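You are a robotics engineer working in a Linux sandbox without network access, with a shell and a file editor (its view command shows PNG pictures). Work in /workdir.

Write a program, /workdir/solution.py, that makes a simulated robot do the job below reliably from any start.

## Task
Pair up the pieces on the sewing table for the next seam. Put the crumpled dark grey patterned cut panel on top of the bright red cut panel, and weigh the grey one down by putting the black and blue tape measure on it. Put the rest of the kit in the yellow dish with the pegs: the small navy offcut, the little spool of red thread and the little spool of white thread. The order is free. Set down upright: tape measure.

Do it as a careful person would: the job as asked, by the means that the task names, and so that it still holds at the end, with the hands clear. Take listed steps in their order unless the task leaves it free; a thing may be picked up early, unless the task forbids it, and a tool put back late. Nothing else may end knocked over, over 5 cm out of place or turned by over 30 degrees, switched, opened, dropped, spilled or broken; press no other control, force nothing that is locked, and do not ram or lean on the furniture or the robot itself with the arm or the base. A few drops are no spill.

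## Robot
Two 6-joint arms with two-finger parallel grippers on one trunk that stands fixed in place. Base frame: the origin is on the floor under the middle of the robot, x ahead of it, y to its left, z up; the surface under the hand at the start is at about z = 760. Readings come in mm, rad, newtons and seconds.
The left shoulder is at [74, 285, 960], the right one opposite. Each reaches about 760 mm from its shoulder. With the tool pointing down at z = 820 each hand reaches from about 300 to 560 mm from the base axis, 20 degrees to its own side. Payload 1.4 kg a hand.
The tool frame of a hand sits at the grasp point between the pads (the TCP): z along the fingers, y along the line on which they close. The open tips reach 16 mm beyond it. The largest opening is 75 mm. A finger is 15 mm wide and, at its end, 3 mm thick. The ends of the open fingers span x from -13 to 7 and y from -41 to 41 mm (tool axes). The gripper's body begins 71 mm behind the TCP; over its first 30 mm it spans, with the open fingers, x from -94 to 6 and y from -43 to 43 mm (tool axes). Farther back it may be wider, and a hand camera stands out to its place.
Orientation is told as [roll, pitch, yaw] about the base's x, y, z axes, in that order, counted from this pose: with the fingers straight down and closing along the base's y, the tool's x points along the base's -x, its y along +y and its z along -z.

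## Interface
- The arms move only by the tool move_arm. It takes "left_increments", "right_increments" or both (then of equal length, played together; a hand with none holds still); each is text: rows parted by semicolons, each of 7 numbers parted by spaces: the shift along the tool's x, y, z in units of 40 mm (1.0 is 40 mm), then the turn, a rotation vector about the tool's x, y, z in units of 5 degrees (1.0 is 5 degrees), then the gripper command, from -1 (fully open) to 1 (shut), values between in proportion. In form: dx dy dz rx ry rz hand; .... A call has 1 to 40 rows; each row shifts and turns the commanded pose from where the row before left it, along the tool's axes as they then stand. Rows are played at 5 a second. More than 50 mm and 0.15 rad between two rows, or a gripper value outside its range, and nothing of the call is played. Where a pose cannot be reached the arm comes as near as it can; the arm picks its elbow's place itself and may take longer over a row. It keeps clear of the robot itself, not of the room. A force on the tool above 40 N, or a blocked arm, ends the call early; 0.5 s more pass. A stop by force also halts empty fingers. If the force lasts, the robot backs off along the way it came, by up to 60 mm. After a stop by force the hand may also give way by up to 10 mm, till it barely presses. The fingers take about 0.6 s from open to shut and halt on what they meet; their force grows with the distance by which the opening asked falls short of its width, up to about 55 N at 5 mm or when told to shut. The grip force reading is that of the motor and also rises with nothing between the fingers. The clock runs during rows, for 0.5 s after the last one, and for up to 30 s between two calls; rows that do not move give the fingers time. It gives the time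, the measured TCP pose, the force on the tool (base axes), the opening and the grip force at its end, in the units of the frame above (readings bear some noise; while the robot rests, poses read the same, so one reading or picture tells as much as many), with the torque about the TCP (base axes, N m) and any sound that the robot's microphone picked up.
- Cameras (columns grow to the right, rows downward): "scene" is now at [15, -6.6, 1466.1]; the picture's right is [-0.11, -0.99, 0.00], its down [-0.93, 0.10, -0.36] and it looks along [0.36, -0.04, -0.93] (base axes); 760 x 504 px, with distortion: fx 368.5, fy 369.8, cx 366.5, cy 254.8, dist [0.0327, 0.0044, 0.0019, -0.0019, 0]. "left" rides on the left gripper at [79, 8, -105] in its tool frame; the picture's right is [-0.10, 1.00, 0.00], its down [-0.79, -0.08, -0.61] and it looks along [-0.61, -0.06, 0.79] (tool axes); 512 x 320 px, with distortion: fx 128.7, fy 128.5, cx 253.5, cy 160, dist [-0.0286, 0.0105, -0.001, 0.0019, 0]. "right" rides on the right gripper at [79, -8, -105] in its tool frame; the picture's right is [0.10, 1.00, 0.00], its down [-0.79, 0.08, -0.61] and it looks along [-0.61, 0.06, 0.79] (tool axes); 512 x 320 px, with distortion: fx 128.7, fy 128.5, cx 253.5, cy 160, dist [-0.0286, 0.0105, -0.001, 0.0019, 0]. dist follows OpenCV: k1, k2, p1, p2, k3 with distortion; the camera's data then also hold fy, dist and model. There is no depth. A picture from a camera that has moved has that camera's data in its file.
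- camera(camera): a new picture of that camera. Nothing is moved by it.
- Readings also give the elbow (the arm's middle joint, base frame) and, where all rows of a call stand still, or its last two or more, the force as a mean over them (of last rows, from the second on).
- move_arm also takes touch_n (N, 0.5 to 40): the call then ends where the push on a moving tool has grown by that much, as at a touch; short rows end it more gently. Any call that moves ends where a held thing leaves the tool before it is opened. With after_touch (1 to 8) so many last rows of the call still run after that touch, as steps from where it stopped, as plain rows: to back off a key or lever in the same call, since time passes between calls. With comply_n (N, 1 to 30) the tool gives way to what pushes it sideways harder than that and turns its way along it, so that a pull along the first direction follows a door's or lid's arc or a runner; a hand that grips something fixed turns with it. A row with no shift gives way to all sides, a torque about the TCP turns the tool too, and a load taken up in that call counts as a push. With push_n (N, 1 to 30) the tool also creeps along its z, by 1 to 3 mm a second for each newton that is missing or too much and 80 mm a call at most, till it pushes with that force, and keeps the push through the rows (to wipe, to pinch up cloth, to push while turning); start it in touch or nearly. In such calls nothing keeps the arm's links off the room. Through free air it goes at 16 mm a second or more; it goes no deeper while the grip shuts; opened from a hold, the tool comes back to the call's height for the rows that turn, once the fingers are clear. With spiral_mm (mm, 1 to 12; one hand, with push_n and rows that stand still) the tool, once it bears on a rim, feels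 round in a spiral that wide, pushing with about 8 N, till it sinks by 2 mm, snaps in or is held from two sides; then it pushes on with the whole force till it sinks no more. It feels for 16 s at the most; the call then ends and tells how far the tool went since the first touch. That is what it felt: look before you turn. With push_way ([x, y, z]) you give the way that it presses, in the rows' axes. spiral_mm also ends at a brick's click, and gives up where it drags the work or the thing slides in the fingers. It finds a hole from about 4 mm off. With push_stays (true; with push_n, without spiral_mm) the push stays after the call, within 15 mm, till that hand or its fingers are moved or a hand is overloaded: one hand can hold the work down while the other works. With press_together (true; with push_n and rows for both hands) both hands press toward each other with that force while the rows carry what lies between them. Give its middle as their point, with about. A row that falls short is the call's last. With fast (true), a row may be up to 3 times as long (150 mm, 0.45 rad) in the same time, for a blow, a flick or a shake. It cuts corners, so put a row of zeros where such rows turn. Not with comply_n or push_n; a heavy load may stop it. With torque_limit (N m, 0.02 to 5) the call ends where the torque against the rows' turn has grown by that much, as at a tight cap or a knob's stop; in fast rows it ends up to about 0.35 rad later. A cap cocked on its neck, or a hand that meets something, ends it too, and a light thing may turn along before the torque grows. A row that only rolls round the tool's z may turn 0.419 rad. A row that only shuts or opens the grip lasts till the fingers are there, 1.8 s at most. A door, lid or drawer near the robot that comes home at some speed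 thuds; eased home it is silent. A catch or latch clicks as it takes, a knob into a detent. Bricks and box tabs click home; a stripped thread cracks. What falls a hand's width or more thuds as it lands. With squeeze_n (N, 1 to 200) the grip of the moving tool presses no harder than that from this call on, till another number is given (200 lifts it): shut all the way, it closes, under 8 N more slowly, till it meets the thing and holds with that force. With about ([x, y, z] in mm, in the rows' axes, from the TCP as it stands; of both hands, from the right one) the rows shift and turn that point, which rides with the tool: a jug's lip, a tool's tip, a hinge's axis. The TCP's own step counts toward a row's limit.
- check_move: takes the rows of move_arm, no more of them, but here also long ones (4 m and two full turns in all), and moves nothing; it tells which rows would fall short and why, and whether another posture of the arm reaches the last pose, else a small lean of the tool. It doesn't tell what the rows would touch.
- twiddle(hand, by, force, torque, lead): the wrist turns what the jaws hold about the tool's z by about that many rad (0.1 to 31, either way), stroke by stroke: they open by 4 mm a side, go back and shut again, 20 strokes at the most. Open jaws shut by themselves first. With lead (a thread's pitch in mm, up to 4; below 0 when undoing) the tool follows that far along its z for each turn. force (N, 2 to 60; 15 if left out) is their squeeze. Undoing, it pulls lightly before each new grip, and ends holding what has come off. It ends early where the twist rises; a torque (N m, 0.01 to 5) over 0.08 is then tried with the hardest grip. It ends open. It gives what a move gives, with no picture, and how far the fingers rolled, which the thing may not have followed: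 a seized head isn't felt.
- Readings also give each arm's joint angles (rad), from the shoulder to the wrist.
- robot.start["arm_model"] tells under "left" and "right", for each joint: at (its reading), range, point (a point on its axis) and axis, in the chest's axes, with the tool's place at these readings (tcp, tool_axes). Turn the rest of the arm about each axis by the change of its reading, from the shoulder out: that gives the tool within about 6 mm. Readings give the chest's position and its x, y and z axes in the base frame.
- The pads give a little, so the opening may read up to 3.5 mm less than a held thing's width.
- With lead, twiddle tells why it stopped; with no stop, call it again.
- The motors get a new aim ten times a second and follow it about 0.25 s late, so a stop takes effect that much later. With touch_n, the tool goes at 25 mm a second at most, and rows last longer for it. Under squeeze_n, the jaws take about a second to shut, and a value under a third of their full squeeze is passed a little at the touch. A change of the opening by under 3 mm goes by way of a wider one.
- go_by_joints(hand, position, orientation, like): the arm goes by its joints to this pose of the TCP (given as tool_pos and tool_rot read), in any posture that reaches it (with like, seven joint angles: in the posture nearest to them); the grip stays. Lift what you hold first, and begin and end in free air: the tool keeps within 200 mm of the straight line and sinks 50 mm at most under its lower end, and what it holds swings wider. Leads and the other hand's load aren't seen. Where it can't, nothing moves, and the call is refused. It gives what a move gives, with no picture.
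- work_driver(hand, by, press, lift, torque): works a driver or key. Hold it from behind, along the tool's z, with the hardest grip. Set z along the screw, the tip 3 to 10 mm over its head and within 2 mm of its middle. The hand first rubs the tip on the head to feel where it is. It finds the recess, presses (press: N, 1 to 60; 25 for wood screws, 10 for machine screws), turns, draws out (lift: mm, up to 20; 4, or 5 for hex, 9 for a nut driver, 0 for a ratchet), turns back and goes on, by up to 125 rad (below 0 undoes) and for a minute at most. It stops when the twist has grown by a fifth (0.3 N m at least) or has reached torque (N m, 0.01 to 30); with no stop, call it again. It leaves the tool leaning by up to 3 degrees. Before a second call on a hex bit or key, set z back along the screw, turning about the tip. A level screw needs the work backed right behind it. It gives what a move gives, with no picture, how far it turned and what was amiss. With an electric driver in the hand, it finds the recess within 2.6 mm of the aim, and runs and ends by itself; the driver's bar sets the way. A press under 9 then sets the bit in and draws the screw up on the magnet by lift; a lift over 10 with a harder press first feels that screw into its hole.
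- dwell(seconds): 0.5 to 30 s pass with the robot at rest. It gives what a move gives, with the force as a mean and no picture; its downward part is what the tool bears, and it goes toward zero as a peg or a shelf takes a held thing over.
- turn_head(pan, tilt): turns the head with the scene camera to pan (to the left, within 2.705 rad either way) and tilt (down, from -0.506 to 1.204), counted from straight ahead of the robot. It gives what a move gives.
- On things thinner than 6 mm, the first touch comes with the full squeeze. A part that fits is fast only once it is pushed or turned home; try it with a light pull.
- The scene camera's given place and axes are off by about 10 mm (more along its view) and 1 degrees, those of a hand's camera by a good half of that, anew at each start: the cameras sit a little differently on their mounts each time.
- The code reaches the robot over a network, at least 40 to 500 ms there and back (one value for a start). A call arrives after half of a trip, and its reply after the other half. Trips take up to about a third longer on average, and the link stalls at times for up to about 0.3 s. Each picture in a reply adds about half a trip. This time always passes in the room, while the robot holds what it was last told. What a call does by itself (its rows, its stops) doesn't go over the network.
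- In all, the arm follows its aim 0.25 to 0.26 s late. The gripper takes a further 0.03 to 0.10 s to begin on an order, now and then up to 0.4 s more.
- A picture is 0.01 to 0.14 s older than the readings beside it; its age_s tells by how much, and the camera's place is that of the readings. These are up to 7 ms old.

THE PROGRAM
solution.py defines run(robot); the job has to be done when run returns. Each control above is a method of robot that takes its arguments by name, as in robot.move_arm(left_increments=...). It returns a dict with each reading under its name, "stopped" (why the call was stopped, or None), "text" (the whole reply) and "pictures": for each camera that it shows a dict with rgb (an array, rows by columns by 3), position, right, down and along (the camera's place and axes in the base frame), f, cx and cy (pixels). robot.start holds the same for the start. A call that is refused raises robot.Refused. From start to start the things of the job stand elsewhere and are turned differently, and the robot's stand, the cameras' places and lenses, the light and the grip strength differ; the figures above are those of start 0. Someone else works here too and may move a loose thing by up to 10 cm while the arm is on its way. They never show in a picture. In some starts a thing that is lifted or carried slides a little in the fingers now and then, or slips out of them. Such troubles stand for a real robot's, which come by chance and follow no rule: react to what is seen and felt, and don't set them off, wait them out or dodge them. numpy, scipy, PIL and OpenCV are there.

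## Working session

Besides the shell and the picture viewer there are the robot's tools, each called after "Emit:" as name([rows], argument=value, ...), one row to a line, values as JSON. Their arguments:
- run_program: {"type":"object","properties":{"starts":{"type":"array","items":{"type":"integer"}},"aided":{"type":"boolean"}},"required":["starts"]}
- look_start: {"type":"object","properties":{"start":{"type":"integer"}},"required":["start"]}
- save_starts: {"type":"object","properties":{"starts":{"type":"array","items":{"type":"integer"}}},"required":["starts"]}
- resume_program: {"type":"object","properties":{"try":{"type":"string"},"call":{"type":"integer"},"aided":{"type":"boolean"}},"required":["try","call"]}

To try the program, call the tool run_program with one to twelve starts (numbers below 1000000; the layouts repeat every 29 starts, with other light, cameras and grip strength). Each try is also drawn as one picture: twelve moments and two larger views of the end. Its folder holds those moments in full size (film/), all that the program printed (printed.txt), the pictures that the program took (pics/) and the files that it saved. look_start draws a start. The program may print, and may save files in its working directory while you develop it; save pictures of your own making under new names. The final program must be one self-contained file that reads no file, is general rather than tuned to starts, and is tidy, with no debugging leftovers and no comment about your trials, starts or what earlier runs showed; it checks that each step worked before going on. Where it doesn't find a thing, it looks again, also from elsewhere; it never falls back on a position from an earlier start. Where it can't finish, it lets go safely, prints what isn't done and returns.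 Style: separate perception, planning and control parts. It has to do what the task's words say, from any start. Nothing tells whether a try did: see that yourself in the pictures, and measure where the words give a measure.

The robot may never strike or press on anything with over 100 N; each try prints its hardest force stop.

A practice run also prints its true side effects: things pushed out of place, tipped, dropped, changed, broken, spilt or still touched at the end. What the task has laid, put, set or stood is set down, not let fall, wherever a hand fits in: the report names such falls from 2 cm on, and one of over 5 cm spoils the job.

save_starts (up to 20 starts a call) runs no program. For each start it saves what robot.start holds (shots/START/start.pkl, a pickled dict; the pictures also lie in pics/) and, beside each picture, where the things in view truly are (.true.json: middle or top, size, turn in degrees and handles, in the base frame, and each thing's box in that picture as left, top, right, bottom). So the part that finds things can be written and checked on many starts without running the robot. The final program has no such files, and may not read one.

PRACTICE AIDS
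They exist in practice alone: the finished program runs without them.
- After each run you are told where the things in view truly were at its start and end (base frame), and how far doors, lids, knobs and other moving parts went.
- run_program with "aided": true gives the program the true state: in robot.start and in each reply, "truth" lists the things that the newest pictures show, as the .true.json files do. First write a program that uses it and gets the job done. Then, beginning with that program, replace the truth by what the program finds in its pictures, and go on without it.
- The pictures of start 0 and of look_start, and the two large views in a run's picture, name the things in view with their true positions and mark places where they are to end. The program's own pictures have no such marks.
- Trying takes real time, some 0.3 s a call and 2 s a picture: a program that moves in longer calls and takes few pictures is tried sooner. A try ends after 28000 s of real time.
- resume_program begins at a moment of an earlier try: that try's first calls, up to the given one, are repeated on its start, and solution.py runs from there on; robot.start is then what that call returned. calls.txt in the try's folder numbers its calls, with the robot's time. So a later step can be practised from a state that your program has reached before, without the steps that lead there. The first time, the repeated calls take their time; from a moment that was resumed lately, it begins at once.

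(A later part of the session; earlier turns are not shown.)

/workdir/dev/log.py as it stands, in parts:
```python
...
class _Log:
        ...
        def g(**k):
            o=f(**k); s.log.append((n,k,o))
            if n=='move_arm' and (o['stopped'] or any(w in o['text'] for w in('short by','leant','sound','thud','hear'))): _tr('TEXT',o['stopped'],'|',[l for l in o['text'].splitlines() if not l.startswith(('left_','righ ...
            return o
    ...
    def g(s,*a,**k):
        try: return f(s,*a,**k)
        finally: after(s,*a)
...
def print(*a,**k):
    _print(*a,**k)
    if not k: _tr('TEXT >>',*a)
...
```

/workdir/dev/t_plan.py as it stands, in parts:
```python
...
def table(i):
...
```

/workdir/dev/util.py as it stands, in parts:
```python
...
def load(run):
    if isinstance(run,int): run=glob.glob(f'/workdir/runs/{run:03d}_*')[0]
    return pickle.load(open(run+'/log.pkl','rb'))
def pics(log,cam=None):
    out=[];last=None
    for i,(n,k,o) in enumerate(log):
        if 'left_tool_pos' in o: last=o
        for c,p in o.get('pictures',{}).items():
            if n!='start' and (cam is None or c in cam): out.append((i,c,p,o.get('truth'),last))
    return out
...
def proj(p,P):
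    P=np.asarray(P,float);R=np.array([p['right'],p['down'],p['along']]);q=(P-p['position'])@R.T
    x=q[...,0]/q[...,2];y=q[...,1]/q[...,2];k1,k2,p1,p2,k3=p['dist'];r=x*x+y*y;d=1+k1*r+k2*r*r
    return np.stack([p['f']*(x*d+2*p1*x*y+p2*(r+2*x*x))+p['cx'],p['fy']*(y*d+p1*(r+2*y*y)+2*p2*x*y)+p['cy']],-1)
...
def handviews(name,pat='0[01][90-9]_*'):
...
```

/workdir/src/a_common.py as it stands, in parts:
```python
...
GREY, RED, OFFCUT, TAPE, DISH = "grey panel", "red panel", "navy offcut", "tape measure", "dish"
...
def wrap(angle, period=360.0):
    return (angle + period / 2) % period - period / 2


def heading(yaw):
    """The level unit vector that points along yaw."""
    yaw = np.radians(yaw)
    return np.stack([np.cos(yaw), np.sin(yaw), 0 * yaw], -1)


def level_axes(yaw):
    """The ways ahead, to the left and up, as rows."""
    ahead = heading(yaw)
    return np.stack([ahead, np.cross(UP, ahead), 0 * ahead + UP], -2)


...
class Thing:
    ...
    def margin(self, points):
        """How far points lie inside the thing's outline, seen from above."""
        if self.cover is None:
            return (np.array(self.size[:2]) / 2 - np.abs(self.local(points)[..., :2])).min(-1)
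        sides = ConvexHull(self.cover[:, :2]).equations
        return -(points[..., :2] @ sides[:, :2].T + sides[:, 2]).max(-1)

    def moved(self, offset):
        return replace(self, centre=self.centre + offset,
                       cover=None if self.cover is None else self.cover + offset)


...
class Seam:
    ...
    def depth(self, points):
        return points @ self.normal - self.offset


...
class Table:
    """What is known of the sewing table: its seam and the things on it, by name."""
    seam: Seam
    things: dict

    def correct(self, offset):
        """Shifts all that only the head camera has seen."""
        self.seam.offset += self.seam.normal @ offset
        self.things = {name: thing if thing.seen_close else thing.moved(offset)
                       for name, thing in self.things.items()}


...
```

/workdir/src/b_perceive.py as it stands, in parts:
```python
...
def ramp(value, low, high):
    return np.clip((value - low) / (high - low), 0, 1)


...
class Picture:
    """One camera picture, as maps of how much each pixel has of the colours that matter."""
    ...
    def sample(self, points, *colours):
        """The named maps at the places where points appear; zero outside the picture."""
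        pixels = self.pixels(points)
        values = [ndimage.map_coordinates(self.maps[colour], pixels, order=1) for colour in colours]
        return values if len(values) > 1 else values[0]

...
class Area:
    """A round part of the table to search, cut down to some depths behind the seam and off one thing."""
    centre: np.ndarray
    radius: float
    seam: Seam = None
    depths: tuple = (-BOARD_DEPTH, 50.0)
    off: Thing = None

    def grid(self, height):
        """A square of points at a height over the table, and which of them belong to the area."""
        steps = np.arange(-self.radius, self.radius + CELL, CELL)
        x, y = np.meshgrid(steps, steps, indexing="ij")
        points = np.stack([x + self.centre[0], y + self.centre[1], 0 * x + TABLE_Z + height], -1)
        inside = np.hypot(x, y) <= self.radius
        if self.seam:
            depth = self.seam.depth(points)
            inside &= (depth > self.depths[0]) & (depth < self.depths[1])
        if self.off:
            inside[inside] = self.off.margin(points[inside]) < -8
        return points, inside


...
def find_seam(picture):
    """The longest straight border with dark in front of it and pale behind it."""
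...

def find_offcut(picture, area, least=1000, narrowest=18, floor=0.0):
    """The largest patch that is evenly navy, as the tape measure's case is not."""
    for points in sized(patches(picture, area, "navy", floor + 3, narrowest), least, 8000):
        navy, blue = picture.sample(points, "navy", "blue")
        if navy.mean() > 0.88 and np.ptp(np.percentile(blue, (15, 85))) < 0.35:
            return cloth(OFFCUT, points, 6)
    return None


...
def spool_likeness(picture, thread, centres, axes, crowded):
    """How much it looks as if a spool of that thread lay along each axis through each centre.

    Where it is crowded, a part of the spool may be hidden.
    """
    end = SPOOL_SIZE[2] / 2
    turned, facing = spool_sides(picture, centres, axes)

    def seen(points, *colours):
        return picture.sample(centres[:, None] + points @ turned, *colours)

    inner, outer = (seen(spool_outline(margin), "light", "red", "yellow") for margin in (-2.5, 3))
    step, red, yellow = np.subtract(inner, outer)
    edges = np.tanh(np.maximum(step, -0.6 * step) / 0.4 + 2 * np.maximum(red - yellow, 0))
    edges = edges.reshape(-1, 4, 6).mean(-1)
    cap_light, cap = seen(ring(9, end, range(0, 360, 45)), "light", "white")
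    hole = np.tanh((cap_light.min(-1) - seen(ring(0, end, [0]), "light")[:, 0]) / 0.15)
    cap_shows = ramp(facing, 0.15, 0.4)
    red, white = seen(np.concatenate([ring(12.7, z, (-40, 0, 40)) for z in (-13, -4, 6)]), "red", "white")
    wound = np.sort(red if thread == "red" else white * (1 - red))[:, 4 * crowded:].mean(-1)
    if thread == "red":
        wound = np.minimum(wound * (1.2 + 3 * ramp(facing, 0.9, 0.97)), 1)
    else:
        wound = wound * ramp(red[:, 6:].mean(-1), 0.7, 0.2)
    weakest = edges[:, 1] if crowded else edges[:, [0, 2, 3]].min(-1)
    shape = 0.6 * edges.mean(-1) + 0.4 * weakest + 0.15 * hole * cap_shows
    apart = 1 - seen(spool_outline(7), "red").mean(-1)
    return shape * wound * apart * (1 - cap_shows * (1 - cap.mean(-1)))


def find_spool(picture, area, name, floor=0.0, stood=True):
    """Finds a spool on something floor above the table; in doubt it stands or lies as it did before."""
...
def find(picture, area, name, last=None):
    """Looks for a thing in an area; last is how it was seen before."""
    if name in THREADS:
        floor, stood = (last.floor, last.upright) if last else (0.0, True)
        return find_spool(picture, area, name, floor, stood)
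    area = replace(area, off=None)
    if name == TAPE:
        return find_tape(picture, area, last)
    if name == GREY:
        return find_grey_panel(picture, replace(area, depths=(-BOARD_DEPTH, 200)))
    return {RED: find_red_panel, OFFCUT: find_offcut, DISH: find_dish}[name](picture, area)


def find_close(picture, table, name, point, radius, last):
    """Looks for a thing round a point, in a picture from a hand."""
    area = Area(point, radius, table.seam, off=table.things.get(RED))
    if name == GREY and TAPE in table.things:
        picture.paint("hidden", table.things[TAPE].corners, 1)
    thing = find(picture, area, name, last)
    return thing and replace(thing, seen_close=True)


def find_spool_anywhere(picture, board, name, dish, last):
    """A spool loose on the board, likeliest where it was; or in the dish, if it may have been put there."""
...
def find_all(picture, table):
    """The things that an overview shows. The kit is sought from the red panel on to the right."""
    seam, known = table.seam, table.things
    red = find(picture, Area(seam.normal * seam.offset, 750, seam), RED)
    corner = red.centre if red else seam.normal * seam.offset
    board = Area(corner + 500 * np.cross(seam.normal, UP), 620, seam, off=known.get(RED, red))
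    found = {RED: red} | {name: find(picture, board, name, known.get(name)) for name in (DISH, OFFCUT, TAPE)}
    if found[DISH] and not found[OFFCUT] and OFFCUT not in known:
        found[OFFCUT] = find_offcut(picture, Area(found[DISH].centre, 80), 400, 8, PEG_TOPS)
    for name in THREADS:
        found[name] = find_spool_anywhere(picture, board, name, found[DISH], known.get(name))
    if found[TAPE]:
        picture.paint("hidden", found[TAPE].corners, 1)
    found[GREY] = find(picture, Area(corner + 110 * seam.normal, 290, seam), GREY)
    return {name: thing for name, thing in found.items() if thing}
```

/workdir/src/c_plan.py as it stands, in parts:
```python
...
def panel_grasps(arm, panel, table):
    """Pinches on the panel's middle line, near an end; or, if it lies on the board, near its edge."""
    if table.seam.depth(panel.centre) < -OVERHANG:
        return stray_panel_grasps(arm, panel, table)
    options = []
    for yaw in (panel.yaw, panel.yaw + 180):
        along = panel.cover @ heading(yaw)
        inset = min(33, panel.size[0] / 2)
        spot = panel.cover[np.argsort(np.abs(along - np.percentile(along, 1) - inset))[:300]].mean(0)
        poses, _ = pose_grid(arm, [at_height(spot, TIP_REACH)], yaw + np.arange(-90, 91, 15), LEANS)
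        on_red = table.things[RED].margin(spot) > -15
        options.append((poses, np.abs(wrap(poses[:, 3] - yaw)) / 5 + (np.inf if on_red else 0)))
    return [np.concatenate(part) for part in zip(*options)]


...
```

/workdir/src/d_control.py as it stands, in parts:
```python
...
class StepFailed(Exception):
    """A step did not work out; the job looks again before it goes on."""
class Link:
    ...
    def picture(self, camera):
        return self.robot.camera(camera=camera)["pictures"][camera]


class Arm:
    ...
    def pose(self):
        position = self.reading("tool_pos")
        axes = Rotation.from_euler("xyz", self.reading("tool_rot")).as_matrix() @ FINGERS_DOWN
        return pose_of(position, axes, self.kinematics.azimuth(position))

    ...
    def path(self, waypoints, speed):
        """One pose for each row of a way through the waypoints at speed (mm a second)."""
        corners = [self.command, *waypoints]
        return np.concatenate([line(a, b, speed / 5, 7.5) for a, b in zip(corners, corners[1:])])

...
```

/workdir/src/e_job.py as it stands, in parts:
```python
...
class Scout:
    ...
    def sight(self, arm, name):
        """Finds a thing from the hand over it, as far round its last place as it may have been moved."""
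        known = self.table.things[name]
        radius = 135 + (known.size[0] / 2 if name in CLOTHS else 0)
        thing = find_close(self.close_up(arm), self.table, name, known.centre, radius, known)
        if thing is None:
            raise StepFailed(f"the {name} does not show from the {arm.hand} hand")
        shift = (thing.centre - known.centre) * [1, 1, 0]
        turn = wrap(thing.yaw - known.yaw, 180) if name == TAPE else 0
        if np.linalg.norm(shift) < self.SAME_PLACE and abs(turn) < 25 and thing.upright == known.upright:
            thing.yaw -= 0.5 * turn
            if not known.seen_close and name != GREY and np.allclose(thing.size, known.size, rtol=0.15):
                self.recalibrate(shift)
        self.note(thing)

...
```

```bash
cd /workdir; cat dev/util.py dev/t2.py dev/t9.py dev/ed.py dev/log.py build.sh; ls; ls tries 2>/dev/null | tail -14
```

```text
import sys,cv2,pickle,glob,json,numpy as np
sys.path.insert(0,'/workdir/dev');sys.path.insert(0,'/workdir')
from mont import mont
from scipy.spatial.transform import Rotation as Rot
np.set_printoptions(precision=1,suppress=True,linewidth=170)
def load(run):
    if isinstance(run,int): run=glob.glob(f'/workdir/runs/{run:03d}_*')[0]
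    return pickle.load(open(run+'/log.pkl','rb'))
def pics(log,cam=None):
    out=[];last=None
    for i,(n,k,o) in enumerate(log):
        if 'left_tool_pos' in o: last=o
        for c,p in o.get('pictures',{}).items():
            if n!='start' and (cam is None or c in cam): out.append((i,c,p,o.get('truth'),last))
    return out
def bgr(p,s=1): 
    i=np.ascontiguousarray(p['rgb'][...,::-1])
    return cv2.resize(i,None,fx=s,fy=s,interpolation=cv2.INTER_CUBIC) if s!=1 else i
def proj(p,P):
    P=np.asarray(P,float);R=np.array([p['right'],p['down'],p['along']]);q=(P-p['position'])@R.T
    x=q[...,0]/q[...,2];y=q[...,1]/q[...,2];k1,k2,p1,p2,k3=p['dist'];r=x*x+y*y;d=1+k1*r+k2*r*r
    return np.stack([p['f']*(x*d+2*p1*x*y+p2*(r+2*x*x))+p['cx'],p['fy']*(y*d+p1*(r+2*y*y)+2*p2*x*y)+p['cy']],-1)
def top(p,z=760,xr=(850,100),yr=(700,-750),res=1.):
    X,Y=np.meshgrid(np.arange(xr[0],xr[1],-res),np.arange(yr[0],yr[1],-res),indexing='ij')
    u=proj(p,np.stack([X,Y,X*0+z],-1)).astype(np.float32)
    return cv2.remap(bgr(p),u[...,0],u[...,1],cv2.INTER_CUBIC)
def overlay(p,truth,s=2):
    im=bgr(p,s)
    def pl(P,col=(0,255,0)):
        P=np.array(P,float)
        if (((P-p['position'])@p['along'])<20).any(): return
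        u=(proj(p,P)+.5)*s-.5
        if np.abs(u).max()<5000: cv2.polylines(im,[np.int32(u*16)],True,col,1,cv2.LINE_AA,4)
    for t in truth:
        if 'own_corners' in t: pl(t['own_corners'])
        elif 'size' in t and t['tilt']<15:
            a,b,h=np.array(t['size'])/2;R=Rot.from_euler('z',t['yaw'],degrees=True).as_matrix()
            pts=[[a*np.cos(x),a*np.sin(x),h] for x in np.linspace(0,6.28,16)] if 'spool' in t['name'] else [[a,b,h],[-a,b,h],[-a,-b,h],[a,-b,h]]
            pl(np.array(pts)@R.T+t['centre'])
            if 'tape' in t['name'] or 'spool' in t['name']: pl((np.array(pts)*[1,1,-1])@R.T+t['centre'],(255,255,0))
    return im
def crop(p,c,half=(110,80),s=3):
    u=proj(p,c);x=int(np.clip(u[0]-half[0],0,p['rgb'].shape[1]-2*half[0]));y=int(np.clip(u[1]-half[1],0,p['rgb'].shape[0]-2*half[1]))
    return cv2.resize(bgr(p)[y:y+2*half[1],x:x+2*half[0]],None,fx=s,fy=s,interpolation=cv2.INTER_CUBIC)
def sheet(run,c,sel=None,cols=4,name='a'):
    P=pics(load(run));
    if sel is not None: P=[P[i] for i in sel] if not isinstance(sel,slice) else P[sel]
    cv2.imwrite(f'/workdir/view/{name}.png',mont([crop(p,c,(95,80),2) if k=='scene' else cv2.resize(bgr(p)[:230,118:391],(380,320),interpolation=cv2.INTER_CUBIC) for i,k,p,*_ in P],cols,[x[0] for x in P]))
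def surveys(pat='00[4578]_*'):
    for r in sorted(glob.glob('/workdir/runs/'+pat)):
        i,c,p,t,o=pics(load(r),['scene'])[0]
        yield r.split('/')[-1],p,t
def tagged(tag,pat='007_*'):
    for r in sorted(glob.glob('/workdir/runs/'+pat)):
        L=load(r)
        for i,c,p,t,o in pics(L):
            if L[i][1].get('tag','').startswith(tag): yield r.split('/')[-1],L[i][1].get('tag',''),c,p,t,o,pics(L,['scene'])[0][3]
def toolframe(o,h):
    return np.array(o[h+'_tool_pos']),Rot.from_euler('xyz',o[h+'_tool_rot']).as_matrix()@np.diag([-1.,1,-1])
def held(pat='01*',lo=20,hi=40):
    for r in sorted(glob.glob('/workdir/runs/'+pat)):
        L=load(r)
        for i,c,p,t,o in pics(L,['left','right']):
            if lo<o[c+'_gripper_width']<hi and o[c+'_gripper_force']>5:
                P,R=toolframe(o,c)
                x=min([x for x in t if x['name'] in('thread spool','tape measure')],key=lambda x:np.linalg.norm(x['centre']-P))
                yield r.split('/')[-1],i,c,p,x,o
def steps(r):
    return [(int(l.split()[0]),l.split('STEP ')[1].split(' Plan')[0]) for l in open(r+'/trace.txt') if ' STEP ' in l]
def handviews(name,pat='0[01][90-9]_*'):
    import os
    for r in sorted(glob.glob('/workdir/runs/'+pat)):
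        if not os.path.exists(r+'/trace.txt'): continue
        L=load(r);st=steps(r)
        for i,c,p,t,o in pics(L,['left','right']):
            b=[s for s in st if s[0]<i]
            if b and b[-1][1]==name and not any('scene' in L[k][2].get('pictures',{}) for k in range(b[-1][0]+1,i)): yield r.split('/')[-1],i,c,p,t,o
# offline checks on logged runs with calibrated mounts
from dev.util import *
import dev.S as S,os,time
_m={}
def pose(o,h): return S.pose_of(*toolframe(o,h),0)
def mount(r,h):
    f='/workdir/view/mounts.pkl'
    if not _m and os.path.exists(f): _m.update(pickle.load(open(f,'rb')))
    if (r,h) not in _m:
        L=load('/workdir/runs/'+r);st=L[0][2];v=[(S.Picture(st['pictures'][h]),pose(st,h))]
        v+=[(S.Picture(p),pose(o,h)) for i,c,p,t,o in pics(L,[h]) if o[h+'_gripper_width']>74][:1]
        _m[r,h]=S.camera_shift(v);pickle.dump(_m,open(f,'wb'))
    return _m[r,h]
def pic(r,c,p,o): return S.Picture(p,toolframe(o,c)[1]@mount(r,c))
def tru(t,n): return [x for x in t or [] if x['name']==n]
if __name__=='__main__':
  if 'tape' in sys.argv:
    for r,i,c,p,t,o in handviews('tape measure'):
        x=tru(t,'tape measure')
        if not x or o[c+'_gripper_width']<70 or (r[:3]=='010' and 40<i<140): continue
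        x=x[0];t0=time.time();f=S.find_tape(pic(r,c,p,o),S.Area(np.array(x['centre'])+[7,5,0],135))
        print(r[9:],i,f and '%s y%.0f q%.2f%s'%((f.centre-x['centre'])[:2].round(),S.wrap(f.yaw-x['yaw']),f.quality,'' if f.upright else 'L'),end=' | ')
    print(time.time()-t0)
  if 'dish' in sys.argv:
    for r,i,c,p,x,o in held():
        d=tru(load('runs/'+r)[i][2]['truth'],'peg dish')
        if not d or x['name']!='thread spool': continue
        d=d[0];P=pic(r,c,p,o);f=S.find_dish(P,S.Area(np.array(d['centre']),135));A=S.level_axes(pose(o,c)[3])
        print(r[9:],i,'l%.0f q%.2f'%(pose(o,c)[4],f.quality),(A@(f.centre-d['centre'])).round(),round(S.wrap(f.yaw-d['yaw'],180)),end=' | ')
    print()
  if 'spool' in sys.argv:
    for n in S.THREADS:
      for r,i,c,p,t,o in handviews(n):
        if o[c+'_gripper_width']<50 or (r=='010_start21' and i>243): continue
        ps=pose(o,c);x=min(tru(t,'thread spool'),key=lambda x:np.linalg.norm(x['centre']-ps[:3]));P=pic(r,c,p,o);A=S.level_axes(ps[3])
        f=S.find_spool(P,S.Area(np.array(x['centre']),60),n)
        print(r[9:],i,'l%.0f'%ps[4],f and ('q%.2f%s %s'%(f.quality,'' if f.upright else 'L',(A@(f.centre-x['centre'])).round().astype(int))),end=' | ')
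      print()
# spool cap brightness and qualities, true places
from dev.t2 import *
from multiprocessing import Pool
def one(r):
    L=load('runs/'+r);out=[];V=pics(L,['scene'])
    views=[(n,V[0]) for n in S.THREADS]+[(n,V[-1]) for n in S.THREADS]+[(n,v[1:]) for n in S.THREADS for v in handviews(n,r) if v[5][v[2]+'_gripper_width']>50]
    for n,(i,c,p,t,o) in views:
        sp=tru(t,'thread spool')
        if c=='scene':
            if len(sp)<2: continue
            x=sp[n[0]=='w']
        else:
            if not sp: continue
            x=min(sp,key=lambda x:np.linalg.norm(x['centre']-pose(o,c)[:3]))
            if np.linalg.norm((x['centre']-pose(o,c)[:3])[:2])>70: continue
        P=S.Picture(p) if c=='scene' else pic(r,c,p,o);fl=14*(x['centre'][2]>785)
        f=S.find_spool(P,S.Area(np.array(x['centre']),36),n,fl)
        k=c[0].replace('l','r')+n[0]+'bd'[fl>0]
        if x['tilt']>30: continue
        if not f or not f.upright: out.append((k,r,i,0,0));continue
        out.append((k,r,i,f.quality,P.sample(f.centre+S.ring(9,21.5,range(0,360,45)),'light').mean()))
    return out
if __name__=='__main__':
    cv2.setNumThreads(1);R=[r[5:] for r in sorted(glob.glob('runs/01[127]*')+glob.glob('runs/02[1-9]*'))]
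    for r in R: mount(r,'right');mount(r,'left')
    A=sum(Pool(2).map(one,R),[])
    for k in sorted({a[0] for a in A}):
        B=[a for a in A if a[0]==k];print(k,len(B),'miss',[a[1][-3:]+':%d'%a[2] for a in B if not a[3]],'q',sorted(int(100*a[3]) for a in B if a[3])[:7],'cap',sorted(int(100*a[4]) for a in B if a[3])[:7])
def sub(path,a,b):
    s=open(path).read();assert s.count(a)==1,(s.count(a),a);open(path,'w').write(s.replace(a,b))
def between(path,a,b,new):
    s=open(path).read();i=s.index(a);j=s.index(b,i) if b else len(s);open(path,'w').write(s[:i]+new+s[j:])
A,B,C,D,E=['/workdir/src/'+n+'.py' for n in('a_common','b_perceive','c_plan','d_control','e_job')]


import pickle as _pickle, time as _time
np.set_printoptions(precision=1,suppress=True,linewidth=200)
def _tr(*a):
    with open('trace.txt','a') as f: print(len(LOG.log)-1,*a,file=f)
class _Log:
    def __init__(s,robot): s.r=robot; s.start=robot.start; s.log=[('start',{},robot.start)]
    def __getattr__(s,n):
        f=getattr(s.r,n)
        if n=='Refused': return f
        def g(**k):
            o=f(**k); s.log.append((n,k,o))
            if n=='move_arm' and (o['stopped'] or any(w in o['text'] for w in('short by','leant','sound','thud','hear'))): _tr('TEXT',o['stopped'],'|',[l for l in o['text'].splitlines() if not l.startswith(('left_','right_','chest','head','clock'))])
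            return o
        return g
    def save(s): _pickle.dump([(n,k,dict(o)) for n,k,o in s.log],open('log.pkl','wb'))
def _th(t): return '%s %s y%.0f q%.2f%s%s'%(t.name,t.centre,t.yaw,t.quality,'' if t.upright else ' LYING',' %.0fx%.0f'%t.size[:2] if t.cover is not None else '')
def _hook(c,n,after):
    f=getattr(c,n)
    def g(s,*a,**k):
        try: return f(s,*a,**k)
        finally: after(s,*a)
    setattr(c,n,g)
_hook(Arm,'play',lambda s,*a:_tr(' ',s.hand[0],s.command,(s.pose-s.command)[:3],s.reading('wrist_force'),s.width))
_hook(Scout,'survey',lambda s:(_tr('SURVEY',s.correction,'; '.join(map(_th,s.table.things.values()))),LOG.save()))
_hook(Scout,'sight',lambda s,a,n:_tr('SIGHT',_th(s.table.things[n])))
_hook(Transfer,'__init__',lambda s,*a:_tr('STEP',s.name,'Plan',s.plan.hand[0],s.plan.grasp.round(),s.plan.release.round(),'c%.0f'%s.plan.cost,'STOP' if s.plan.stop else ''))
_hook(Transfer,'note_seat',lambda s,*a:_tr('SEAT',s.plan.seat))
_print=print
def print(*a,**k):
    _print(*a,**k)
    if not k: _tr('TEXT >>',*a)
_run=run
def run(robot):
    global LOG
    LOG=r=_Log(robot); t0=_time.time()
    try: _run(r)
    finally: r.save(); print('real',round(_time.time()-t0))
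#!/bin/sh
# ./build.sh -> practice build with logging; ./build.sh final -> final file
cd /workdir; if [ "$1" = final ]; then cat src/[a-e]_*.py > solution.py; else cat src/[a-e]_*.py $1 dev/log.py > solution.py; fi; python -c "import solution"
build.sh
dev
old
pics
runs
shots
solution.py
src
start0
view
```

```bash
cd /workdir; cat dev/S.py | head -5; ls runs | tail -14; cat dev/rep.py; python -m dev.rep '021_start296' 'STEP|TEXT|SIGHT' | cut -c1-220 | head -30; cat dev/t3.py
```

```text
import glob as _g
for _f in sorted(_g.glob('/workdir/src/[a-e]_*.py')): exec(compile(open(_f).read(),_f,'exec'))
020_start245
020_start254
021_start290
021_start291
021_start292
021_start294
021_start296
021_start298
021_start300
021_start302
021_start304
021_start307
021_start311
021_start315
from dev.util import *
import re
def changes(L):
    last={};out={}
    for i,c,p,t,o in pics(L):
        k=0;sp=[x for x in t or [] if x['name']=='thread spool']
        for x in t or []:
            n=x['name']
            if n=='thread spool':
                if len(sp)<2: continue
                n=['redS','whiteS'][k];k+=1
            elif n not in('tape measure','peg dish','navy offcut','grey cut panel','red cut panel'): continue
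            v=np.array([*x['centre'],x.get('tilt',0)])
            if n in last and np.abs(v-last[n]).max()>3 and (c=='scene' or n=='peg dish'): out.setdefault(i,[]).append('%s %s tilt %d yaw %s'%(n[:6],[int(a) for a in v[:3]],v[3],x.get('yaw')))
            if c=='scene' or n=='peg dish': last[n]=v
    return out
if __name__=='__main__':
  for r in sorted(glob.glob('runs/'+sys.argv[1])):
    print('==',r);L=load(r);ev=[(i,' TRUE '+'; '.join(v)) for i,v in changes(L).items()]
    for l in open(r+'/trace.txt'):
        i=int(l.split()[0]);l=re.sub(r'\.\d(?=[ \],])|array|np.float64|(?<=\d)\.(?=[ \],])|(?<=\.\d\d)\d+','',l[len(str(i)):].rstrip());l=re.sub(' +',' ',l).replace(' ,',',')
        if re.match(r' (%s)'%(sys.argv[2] if sys.argv[2:] else 'STEP|SIGHT|TEXT'),l): ev.append((i,l[:330 if 'SURV' in l else 170]))
    lo,hi=map(int,sys.argv[3:5]) if sys.argv[3:] else (0,1e9)
    for i,l in sorted(ev,key=lambda e:e[0]):
        if lo<=i<=hi: print(i,l,sep='')
== runs/021_start296
6 STEP navy offcut Plan r [243 -94 776 90 0 0] [ 284 -423 799 0 0 0] c3
8 SIGHT navy offcut [244 -91 763 ] y4 q1.00 70x57
10 SIGHT navy offcut [244 -90 763 ] y5 q1.00 69x57
21 SIGHT dish [ 279 -417 775] y93 q0.84
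28 TRUE navy o [278, -423, 779] tilt 0 yaw None
28 STEP grey panel Plan l [484 245 776 0 40 0] [273 172 795 -75 15 0] c6
30 SIGHT grey panel [574 212 773 ] y174 q1.00 180x107
32 TEXT >> Looking again: the left arm has no safe way to move the grey panel
34 STEP red spool Plan r [ 417 -518 788 -31 20 0] [ 269 -396 802 -74 20 0] c2
36 SIGHT red spool [ 413 -511 782 ] y0 q1.11
38 SIGHT red spool [ 414 -511 780] y0 q1.11
45 SIGHT dish [ 279 -409 777] y93 q0.66
57 TRUE redS [271, -396, 796] tilt 1 yaw -85.0
57 STEP grey panel Plan l [481 252 776 -0 40 0] [272 179 795 -75 15 0] c6
59 SIGHT grey panel [572 213 773 ] y176 q1.00 176x111
61 TEXT >> Looking again: the left arm has no safe way to move the grey panel
63 STEP grey panel Plan l [481 252 776 -0 40 0] [272 179 795 -75 15 0] c6
65 SIGHT grey panel [576 214 773 ] y175 q1.00 176x110
67 TEXT >> Looking again: the left arm has no safe way to move the grey panel
69 STEP grey panel Plan l [481 250 776 -0 40 0] [272 179 795 -75 15 0] c6
71 SIGHT grey panel [573 213 773 ] y172 q1.00 177x107
73 TEXT >> Looking again: the left arm has no safe way to move the grey panel
75 STEP grey panel Plan l [481 252 776 0 40 0] [272 179 795 -75 15 0] c6
77 SIGHT grey panel [571 212 773 ] y173 q1.00 175x110
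79 TEXT >> Looking again: the left arm has no safe way to move the grey panel
81 STEP grey panel Plan l [481 252 776 -0 40 0] [272 179 795 -75 15 0] c6
83 SIGHT grey panel [574 212 773 ] y171 q1.00 177x111
85 TEXT >> Looking again: the left arm has no safe way to move the grey panel
87 STEP grey panel Plan l [481 252 776 0 40 0] [272 179 795 -75 15 0] c6
# replay all head-camera surveys of logged runs; print only disagreements with truth
from dev.t2 import *
from dataclasses import replace
from multiprocessing import Pool
def one(r):
    L=load(r);T=None;out=[];n=0;t0=time.time();sp=None;last={}
    for i,c,p,t,o in pics(L,['scene']):
        P=S.Picture(p);T=T or S.Table(S.find_seam(P),{})
        if len(tru(t,'thread spool'))==2:
            for k,x in zip(S.THREADS,tru(t,'thread spool')):
                if x['centre'][2]>786: T.things.pop(k,0)
        F=S.find_all(P,T);n+=1
        for k,nm in ((S.TAPE,'tape measure'),(S.DISH,'peg dish'),(S.GREY,'grey cut panel'),(S.RED,'red cut panel'),(S.OFFCUT,'navy offcut')):
            if tru(t,nm): last[k]=tru(t,nm)[0]
        if len(tru(t,'thread spool'))==2: last.update(zip(S.THREADS,tru(t,'thread spool')))
        off=F[S.DISH].centre-last[S.DISH]['centre'] if S.DISH in F else 0
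        for k,x in last.items():
            if k not in F:
                if k!=S.OFFCUT or x['centre'][2]<768: out.append('%d no %s'%(i,k[:7]))
            else:
                e=(F[k].centre-x['centre']-off)[:2]
                if np.linalg.norm(e)>(40 if k in(S.RED,S.GREY) else 18) or F[k].upright!=(x.get('tilt',0)<45): out.append('%d %s %s q%.2f %s'%(i,k[:7],e.round(),F[k].quality,'U' if F[k].upright else 'L'))
        if S.RED in T.things: F.pop(S.RED,0)
        T.things.update(F)
    return '%s n=%d %.0fs: '%(r[5:],n,(time.time()-t0)/n)+'; '.join(out[:14])
if __name__=='__main__':
    cv2.setNumThreads(1)
    for l in Pool(2).imap(one,sorted(glob.glob('runs/'+sys.argv[1]))): print(l)
```

```bash
cd /workdir; cat > dev/t10.py <<'E'
# grey panel: near edge by head and by hand, against truth
from dev.t2 import *
import re
for r in sorted(glob.glob('runs/01[127]*')+glob.glob('runs/02[1-9]*')):
    r=r[5:];L=load('runs/'+r);V=[v for v in handviews(S.GREY,r) if v[5][v[2]+'_gripper_width']>30][:2]
    if not V: continue
    sc=[v for v in pics(L,['scene']) if v[0]<V[0][1]][-1]
    cor=[l for l in open(f'runs/{r}/trace.txt') if ' SURVEY ' in l and int(l.split()[0])<V[0][1]][-1]
    cor=np.array(cor.split('[')[1].split(']')[0].split(),float)
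    P=S.Picture(sc[2],cor);seam=S.find_seam(P);x=tru(sc[3],'grey cut panel')[0];c=np.array(x['centre'])
    h=S.find(P,S.Area(c,200,seam),S.GREY);A=S.level_axes(pose(V[0][5],V[0][2])[3])
    def ext(g):
        if not g: return None
        q=(g.cover-c)@A.T;return '%4.0f..%4.0f | %4.0f..%4.0f'%(*np.percentile(q[:,0],(1,99)),*np.percentile(q[:,1],(1,99)))
    print(r[:3],r[9:].ljust(4),'l%2.0f'%pose(V[0][5],V[0][2])[4],'dy%4.0f'%S.wrap(h.yaw-pose(V[0][5],V[0][2])[3],180),'head',ext(h),*[' hand '+str(ext(S.find(pic(r,v[2],v[3],v[5]),S.Area(c,220,seam),S.GREY))) for v in V])
print(x)
E
OMP_NUM_THREADS=1 python -m dev.t10
```

```text
011 10   l15 dy  29 head  -85..  48 |  -20..  91  hand  -63..  99 |  -61..  62  hand  -63.. 126 |  -56..  57
011 13   l14 dy  45 head  -71..  40 |  -62..  67  hand  -60..  84 |  -69..  75  hand  -68..  75 |  -68..  72
011 22   l15 dy  44 head  -78..  33 |  -90..  31  hand  -60..  80 |  -59..  84  hand  -74..  38 |  -68..  48
011 25   l15 dy  30 head  -84..  47 |  -59..  50  hand -114..  14 |  -64..  45  hand  -77..  40 |  -61..  35
011 5    l15 dy  30 head  -86..  43 |  -55..  51  hand  -81..  38 |  -75..  20  hand  -81..  53 |  -60..  35
011 9    l15 dy  45 head  -91..  24 |  -77..  49  hand  -85..  35 |  -77..  51  hand  -65..  55 |  -72..  55
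012 17   l15 dy  15 head  -90..  47 |  -39..  44  hand  -66..  96 |  -37..  58  hand  -76..  68 |  -36..  51
012 21   l 0 dy -75 head  -46..  41 |  -70..  71  hand None  hand  -52..  34 |  -78..  56
012 25   l15 dy  30 head  -85..  47 |  -59..  50  hand -115..  14 |  -65..  44  hand  -76..  36 |  -61..  32
012 9    l15 dy  44 head  -93..  26 |  -76..  49  hand  -84..  36 |  -79..  47  hand  -64..  57 |  -70..  55
017 127  l40 dy  -0 head  -80..  68 |  -25..  42  hand  -82..  60 |  -38..  38  hand  -84..  60 |  -36..  40
017 131  l40 dy  -0 head  -88..  64 |  -14..  56  hand  -84..  54 |  -38..  36  hand  -86..  54 |  -40..  34
017 134  l40 dy   0 head  -81..  66 |  -34..  34  hand  -86..  46 |  -31..  42  hand  -84..  42 |  -32..  18
017 135  l40 dy   0 head  -90..  52 |  -36..  32  hand  -68.. 112 |  -54..  34  hand  -74.. 112 |  -56..  38
017 136  l40 dy  -0 head  -76..  74 |  -22..  46  hand  -84..  46 |  -32..  42  hand  -88..  44 |  -34..  38
017 139  l40 dy   0 head  -87..  62 |  -26..  44  hand  -80..  70 |  -40..  36  hand  -80..  74 |  -42..  38
017 140  l40 dy  -0 head  -78..  76 |   -8..  62  hand  -90..   6 |  -26..  42  hand  -94..  -6 |  -26..  36
017 142  l40 dy   0 head  -96..  44 |  -35..  30  hand  -96..  22 |  -30..  36  hand  -90..  16 |  -28..  40
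017 143  l40 dy  -0 head  -86..  56 |  -34..  32  hand  -76..  92 |  -48..  36  hand  -74.. 108 |  -48..  40
017 144  l40 dy  -0 head  -86..  54 |  -28..  36  hand  -78..  70 |  -38..  40  hand  -80..  76 |  -40..  38
021 290  l40 dy   0 head  -80..  64 |  -48..  18  hand  -80..  70 |  -34..  40  hand  -82..  68 |  -38..  42
021 291  l40 dy   4 head  -81..  61 |  -30..  39  hand  -80..  61 |  -40..  38  hand  -85..  64 |  -41..  33
021 292  l40 dy   0 head  -82..  68 |  -16..  54  hand  -84..  50 |  -38..  38  hand  -86..  54 |  -40..  34
021 294  l40 dy  -0 head  -72..  82 |  -10..  60  hand  -73..  84 |  -50..  36  hand  -56..  90 |  -54..  -0
021 296  l41 dy  -1 head  -80..  72 |  -19..  50  hand  -46.. 122 |  -72..  36  hand  -44.. 122 |  -73..  35
021 298  l40 dy  -5 head  -84..  58 |  -24..  44  hand  -82..  60 |  -40..  36  hand  -84..  60 |  -40..  36
021 300  l40 dy  -1 head  -78..  66 |  -16..  51  hand  -62.. 120 |  -58..  36  hand  -70.. 121 |  -60..  38
021 302  l40 dy   0 head  -86..  58 |  -34..  34  hand  -72..  94 |  -48..  34  hand  -74.. 106 |  -48..  36
021 304  l40 dy   0 head  -84..  62 |  -28..  40  hand  -76..  66 |  -42..  32  hand  -82..  76 |  -44..  38
021 307  l11 dy -15 head  -96..  55 |  -29..  48  hand  -78..  74 |  -28..  54  hand  -79..  74 |  -26..  55
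021 311  l15 dy  15 head  -81..  60 |  -43..  42  hand  -75..  73 |  -34..  47  hand  -76..  74 |  -33..  46
021 315  l40 dy  -1 head  -84..  66 |  -22..  47  hand  -82..  44 |  -38..  38  hand  -88..  42 |  -36..  36
{'name': 'grey cut panel', 'centre': [582.0, 281.0, 769.0], 'corners': [[665.0, 315.0, 761.0], [505.0, 332.0, 760.0], [500.0, 230.0, 760.0], [653.0, 234.0, 760.0]], 'top_z': 787.0, 'own_corners': [[505.0, 332.0, 760.0], [500.0, 230.0, 760.0], [653.0, 234.0, 760.0], [665.0, 315.0, 761.0]], 'lies_open': 0.59}
```

```bash
cd /workdir; python -m dev.rep '021_start291' 'STEP|TEXT|SIGHT' | cut -c1-160 | grep -n -i -A6 'STEP white' | head -32; cat > /tmp/v.py <<'E'
import sys;sys.path.insert(0,'/workdir')
from dev.t2 import *
r='021_start291';V=list(handviews('white spool',r));L=load('runs/'+r)
sc=[v for v in pics(L,['scene']) if v[0]<V[0][1]][-1]
a=bgr(sc[2]);u=proj(sc[2],[271,-846,781]).astype(int);cv2.circle(a,tuple(u),20,(0,255,0),1)
b=cv2.resize(bgr(V[0][3]),(806,504))
cv2.imwrite('view/a.png',np.hstack([a,b]))
E
rm -f view/a.png; python /tmp/v.py
```

```text
20:95 STEP white spool Plan r [ 262 -841 788 -70 30 0] [ 283 -309 802 60 30 0] c15
21-97 SIGHT white spool [ 264 -847 781] y0 q0.59
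22-99 TEXT >> Looking again: the white spool does not show from the right hand
23:101 STEP white spool Plan r [ 260 -840 788 -70 30 0] [ 283 -305 802 60 30 0] c20
24-103 SIGHT white spool [ 262 -845 781] y0 q0.64
25-105 TEXT >> Looking again: the white spool does not show from the right hand
26:107 STEP white spool Plan r [ 260 -840 788 -70 30 0] [ 283 -309 802 60 30 0] c16
27-109 SIGHT white spool [ 262 -845 781] y0 q0.62
28-111 TEXT >> Looking again: the white spool does not show from the right hand
29:113 STEP white spool Plan r [ 258 -830 788 -70 30 0] [ 283 -309 802 60 30 0] c15
30-115 SIGHT white spool [ 259 -835 781] y0 q0.60
31-117 TEXT >> Looking again: the white spool does not show from the right hand
32:119 STEP white spool Plan r [ 261 -840 788 -70 30 0] [ 283 -309 802 60 30 0] c15
33-121 SIGHT white spool [ 262 -845 781] y0 q0.63
34-123 TEXT >> Looking again: the white spool does not show from the right hand
35:125 STEP white spool Plan r [ 260 -840 788 -70 30 0] [ 283 -309 802 60 30 0] c15
36-127 SIGHT white spool [ 262 -845 781] y0 q0.63
37-129 TEXT >> Looking again: the white spool does not show from the right hand
38:131 STEP white spool Plan r [ 260 -837 788 -70 30 0] [ 283 -309 802 60 30 0] c16
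39-133 SIGHT white spool [ 261 -842 781] y0 q0.60
40-135 TEXT >> Looking again: the white spool does not show from the right hand
41:137 STEP white spool Plan r [ 260 -835 788 -70 30 0] [ 283 -305 802 60 30 0] c20
42-139 SIGHT white spool [ 262 -840 781] y0 q0.59
43-141 TEXT >> Looking again: the white spool does not show from the right hand
44-143 TEXT >> Not done: the white spool is not in the dish.
45-143 TEXT >> real 655
```

View /workdir/view/a.png

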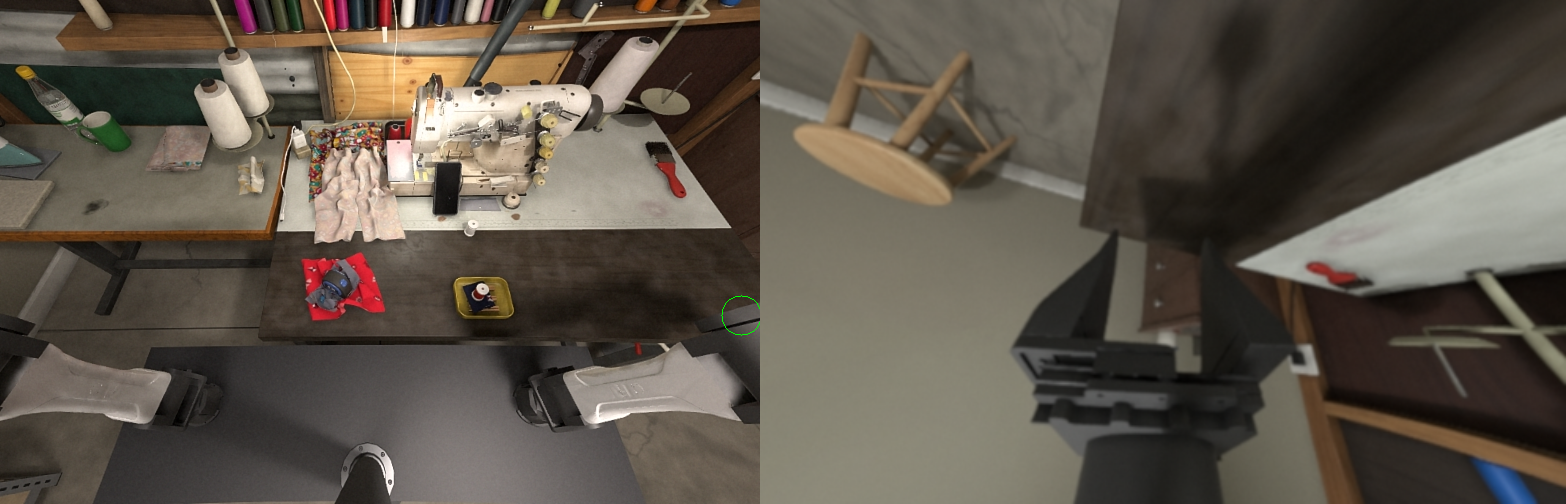

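```bash
cd /workdir; cat > /tmp/e.py <<'E'
import sys;sys.path.insert(0,'/workdir')
from dev.ed import *
sub(A,'''    """What is known of the sewing table: its seam and the things on it, by name."""
    seam: Seam
    things: dict
''','''    """What is known of the sewing table: its seam and the things on it, by name.

    lookalikes are what the head took for a thing and a hand then did not find.
    """
    seam: Seam
    things: dict
    lookalikes: tuple = ()
''')
sub(B,'''    """A round part of the table to search, cut down to some depths behind the seam and off one thing."""''','''    """A round part of the table to search, cut down to some depths behind the seam and off some things."""''')
sub(B,"    off: Thing = None\n","    off: tuple = ()\n")
sub(B,'''        if self.off:
            inside[inside] = self.off.margin(points[inside]) < -8
''','''        for thing in filter(None, self.off):
            inside[inside] = thing.margin(points[inside]) < -8
''')
sub(B,"replace(area, off=None)","replace(area, off=())")
sub(B,"off=table.things.get(RED))","off=(table.things.get(RED),))")
sub(B,"off=known.get(RED, red))","off=(known.get(RED, red),))")
sub(B,'''        found[name] = find_spool_anywhere(picture, board, name, found[DISH], known.get(name))
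''','''        ruled_out = board.off + tuple(thing for thing in table.lookalikes if thing.name == name)
        found[name] = find_spool_anywhere(picture, replace(board, off=ruled_out), name, found[DISH],
                                          known.get(name))
''')
sub(B,'''    return shape * wound * apart * (1 - cap_shows * (1 - cap.mean(-1)))''','''    bright_cap = cap.mean(-1) * ramp(cap_light.mean(-1), 4.0, 4.6)
    return shape * wound * apart * (1 - cap_shows * (1 - bright_cap))''')
sub(E,'''        if thing is None:
            raise StepFailed(f"the {name} does not show from the {arm.hand} hand")
''','''        if thing is None:
            self.table.lookalikes += () if known.seen_close else (known,)
            raise StepFailed(f"the {name} does not show from the {arm.hand} hand")
        if name == GREY:
            thing = with_known_range(thing, known, arm.pose)
''')
sub(B,'''def find_offcut(picture''','''def with_known_range(panel, known, pose):
    """The more a hand leans, the worse it judges how far ahead a cloth begins: that stays as it was known."""
    ahead = heading(pose[3])
    gap = np.percentile(known.cover @ ahead, 1) - np.percentile(panel.cover @ ahead, 1)
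    return panel.moved(ramp(pose[4], 10, 45) * gap * ahead) if abs(gap) < 55 else panel


def find_offcut(picture''')
sub(C,'''    for yaw in (panel.yaw, panel.yaw + 180):
        along = panel.cover @ heading(yaw)
        inset = min(33, panel.size[0] / 2)
''','''    for yaw, nearer in itertools.product((panel.yaw, panel.yaw + 180), (0, 7, 14)):
        along = panel.cover @ heading(yaw)
        inset = min(33, panel.size[0] / 2) - nearer
''')
sub(C,'''np.abs(wrap(poses[:, 3] - yaw)) / 5 + (np.inf if on_red else 0)))''','''np.abs(wrap(poses[:, 3] - yaw)) / 5 + (np.inf if on_red else nearer)))''')
E
python /tmp/e.py; ./build.sh; cat > /tmp/v.py <<'E'
import sys;sys.path.insert(0,'/workdir')
from dev.t2 import *
r='021_start291';L=load('runs/'+r)
for i,c,p,t,o in pics(L,['scene'])[:6]:
    P=S.Picture(p);T=S.Table(S.find_seam(P),{});F=S.find_all(P,T);w=F.get('white spool')
    g=S.find_spool(P,S.Area(np.array([271,-846,781.]),60),'white spool')
    print(i,w and (w.centre,w.quality,w.upright),g and (g.centre,g.quality,g.upright,P.sample(g.centre[None],'light')))
E
OMP_NUM_THREADS=1 python /tmp/v.py
```

```text
6 (array([ 271.1, -845.8,  781.5]), np.float64(0.6200892492567349), True) (array([ 271. , -845.6,  781.5]), np.float64(0.6203565715874699), True, array([4.5], dtype=float32))
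28 (array([ 510.4, -286.5,  781.5]), np.float64(0.6308631151914597), True) (array([ 271.7, -846.4,  781.5]), np.float64(0.6000224046025745), True, array([4.5], dtype=float32))
46 (array([ 510.3, -286.2,  781.5]), np.float64(0.6147913336753845), True) (array([ 270.6, -840.9,  781.5]), np.float64(0.586163850236175), True, array([4.5], dtype=float32))
73 (array([ 510.1, -286.2,  781.5]), np.float64(0.6325182765722275), True) (array([ 271.4, -847.4,  781.5]), np.float64(0.6343564047422896), True, array([4.6], dtype=float32))
95 (array([ 510.3, -286.4,  781.5]), np.float64(0.6364849805831909), True) (array([ 273.7, -849.4,  781.5]), np.float64(0.5866051449605996), True, array([4.6], dtype=float32))
101 (array([ 271.2, -847.1,  781.5]), np.float64(0.6437331043366737), True) (array([ 271.7, -847.8,  781.5]), np.float64(0.6244148129157592), True, array([4.5], dtype=float32))
```

```bash
cd /workdir; cat > /tmp/e.py <<'E'
import sys;sys.path.insert(0,'/workdir')
from dev.ed import *
sub(B,"ramp(cap_light.mean(-1), 4.0, 4.6)","ramp(cap_light.mean(-1) + 0.3 * picture.close, 4.2, 4.9)")
E
python /tmp/e.py; export OMP_NUM_THREADS=1; python /tmp/v.py; time python -m dev.t9
```

```text
6 (array([ 510.3, -286.5,  781.5]), np.float64(0.6158305406570435), True) None
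28 (array([ 510.4, -286.5,  781.5]), np.float64(0.6308631151914597), True) None
46 (array([ 510.3, -286.2,  781.5]), np.float64(0.6147913336753845), True) None
73 (array([ 510.1, -286.2,  781.5]), np.float64(0.6325182765722275), True) None
95 (array([ 510.3, -286.4,  781.5]), np.float64(0.6364849805831909), True) None
101 (array([ 510.2, -286. ,  781.5]), np.float64(0.6204207688570023), True) None
rrb 69 miss [] q [51, 62, 84, 86, 86, 88, 89] cap [464, 495, 498, 504, 504, 504, 505]
rwb 62 miss [] q [75, 77, 79, 80, 81, 82, 82] cap [469, 476, 484, 490, 491, 494, 495]
srb 32 miss [] q [44, 49, 56, 60, 63, 71, 72] cap [530, 532, 534, 534, 536, 536, 538]
srd 29 miss [] q [67, 84, 96, 96, 99, 100, 103] cap [490, 499, 502, 516, 527, 527, 530]
swb 34 miss ['t10:4'] q [61, 61, 63, 63, 83, 83, 86] cap [472, 526, 527, 527, 533, 534, 535]
swd 28 miss [] q [104, 104, 105, 105, 105, 106, 106] cap [489, 494, 502, 504, 510, 523, 527]
real	0m28.510s
user	0m51.305s
sys	0m1.441s
```

```bash
cd /workdir; python -m dev.rep '021_start311' 'STEP|TEXT|SIGHT' | cut -c1-160 | tail -14; cat > /tmp/v2.py <<'E'
import sys;sys.path.insert(0,'/workdir')
from dev.t2 import *
r='021_start311';V=list(handviews('white spool',r));L=load('runs/'+r)
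sc=pics(L,['scene'])[-1]
a=bgr(sc[2])
b=np.vstack([cv2.resize(bgr(v[3]),(403,252)) for v in V[:2]])
cv2.imwrite('view/a.png',np.hstack([a,b]))
P=S.Picture(sc[2]);s=S.find_seam(P);print(s,s.depth(np.array([707,-30,780])),s.depth(np.array([711,-97,780])))
E
rm -f view/a.png; python /tmp/v2.py
```

```text
49 SIGHT tape measure [431 97 798] y325 q0.72
71 TRUE grey c [240, 282, 766] tilt 0 yaw None; tape m [233, 274, 797] tilt 2 yaw 47.0
71 STEP red spool Plan l [609 48 788 -25 40 0] [500 -46 802 -45 40 0] c4
73 SIGHT red spool [617 36 783 ] y0 q1.10
75 SIGHT red spool [614 37 785] y0 q1.08
83 SIGHT dish [521 -54 780] y132 q0.66
98 TRUE redS [509, -50, 796] tilt 0 yaw 167.0
98 STEP white spool Plan r [ 705 -102 788 27 50 0] [541 -62 802 -15 50 0] c25
100 SIGHT white spool [713 -93 784] y0 q0.94
102 SIGHT white spool [686 1 785] y145 q0.57 LYING
104 TEXT >> Looking again: the right arm has no safe way to move the white spool
106 TRUE whiteS [707, -30, 781] tilt 0 yaw -153.0
106 TEXT >> Not done: the white spool is not in the dish.
106 TEXT >> real 597
Seam(normal=array([0.7, 0.7, 0. ]), offset=np.float64(491.0)) -15.023929329163536 -59.83391526741201
```

View /workdir/view/a.png

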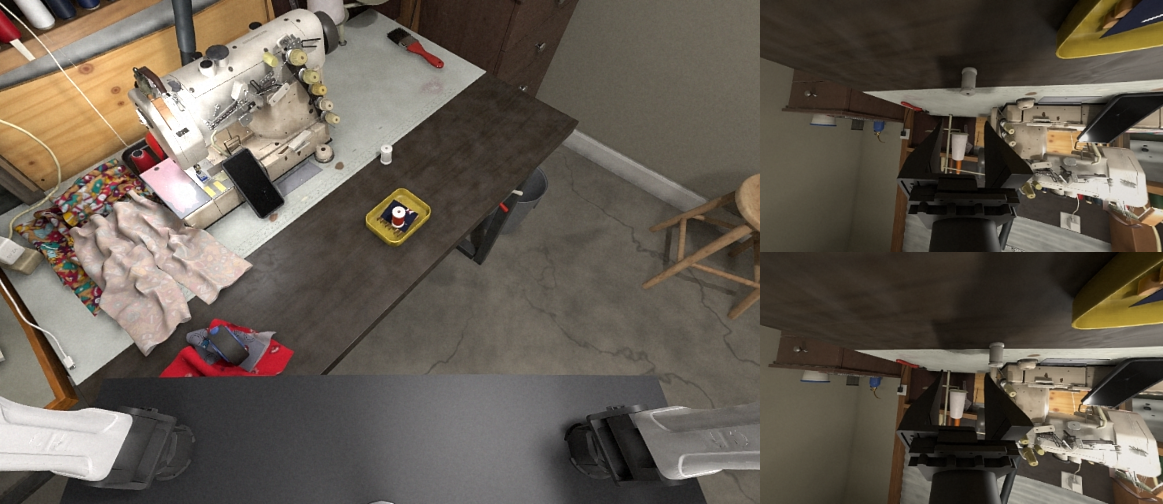

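```bash
cd /workdir; ./build.sh && cp -r src old/src_022; awk 'length>112' src/*.py
```

```text
(no output)
```

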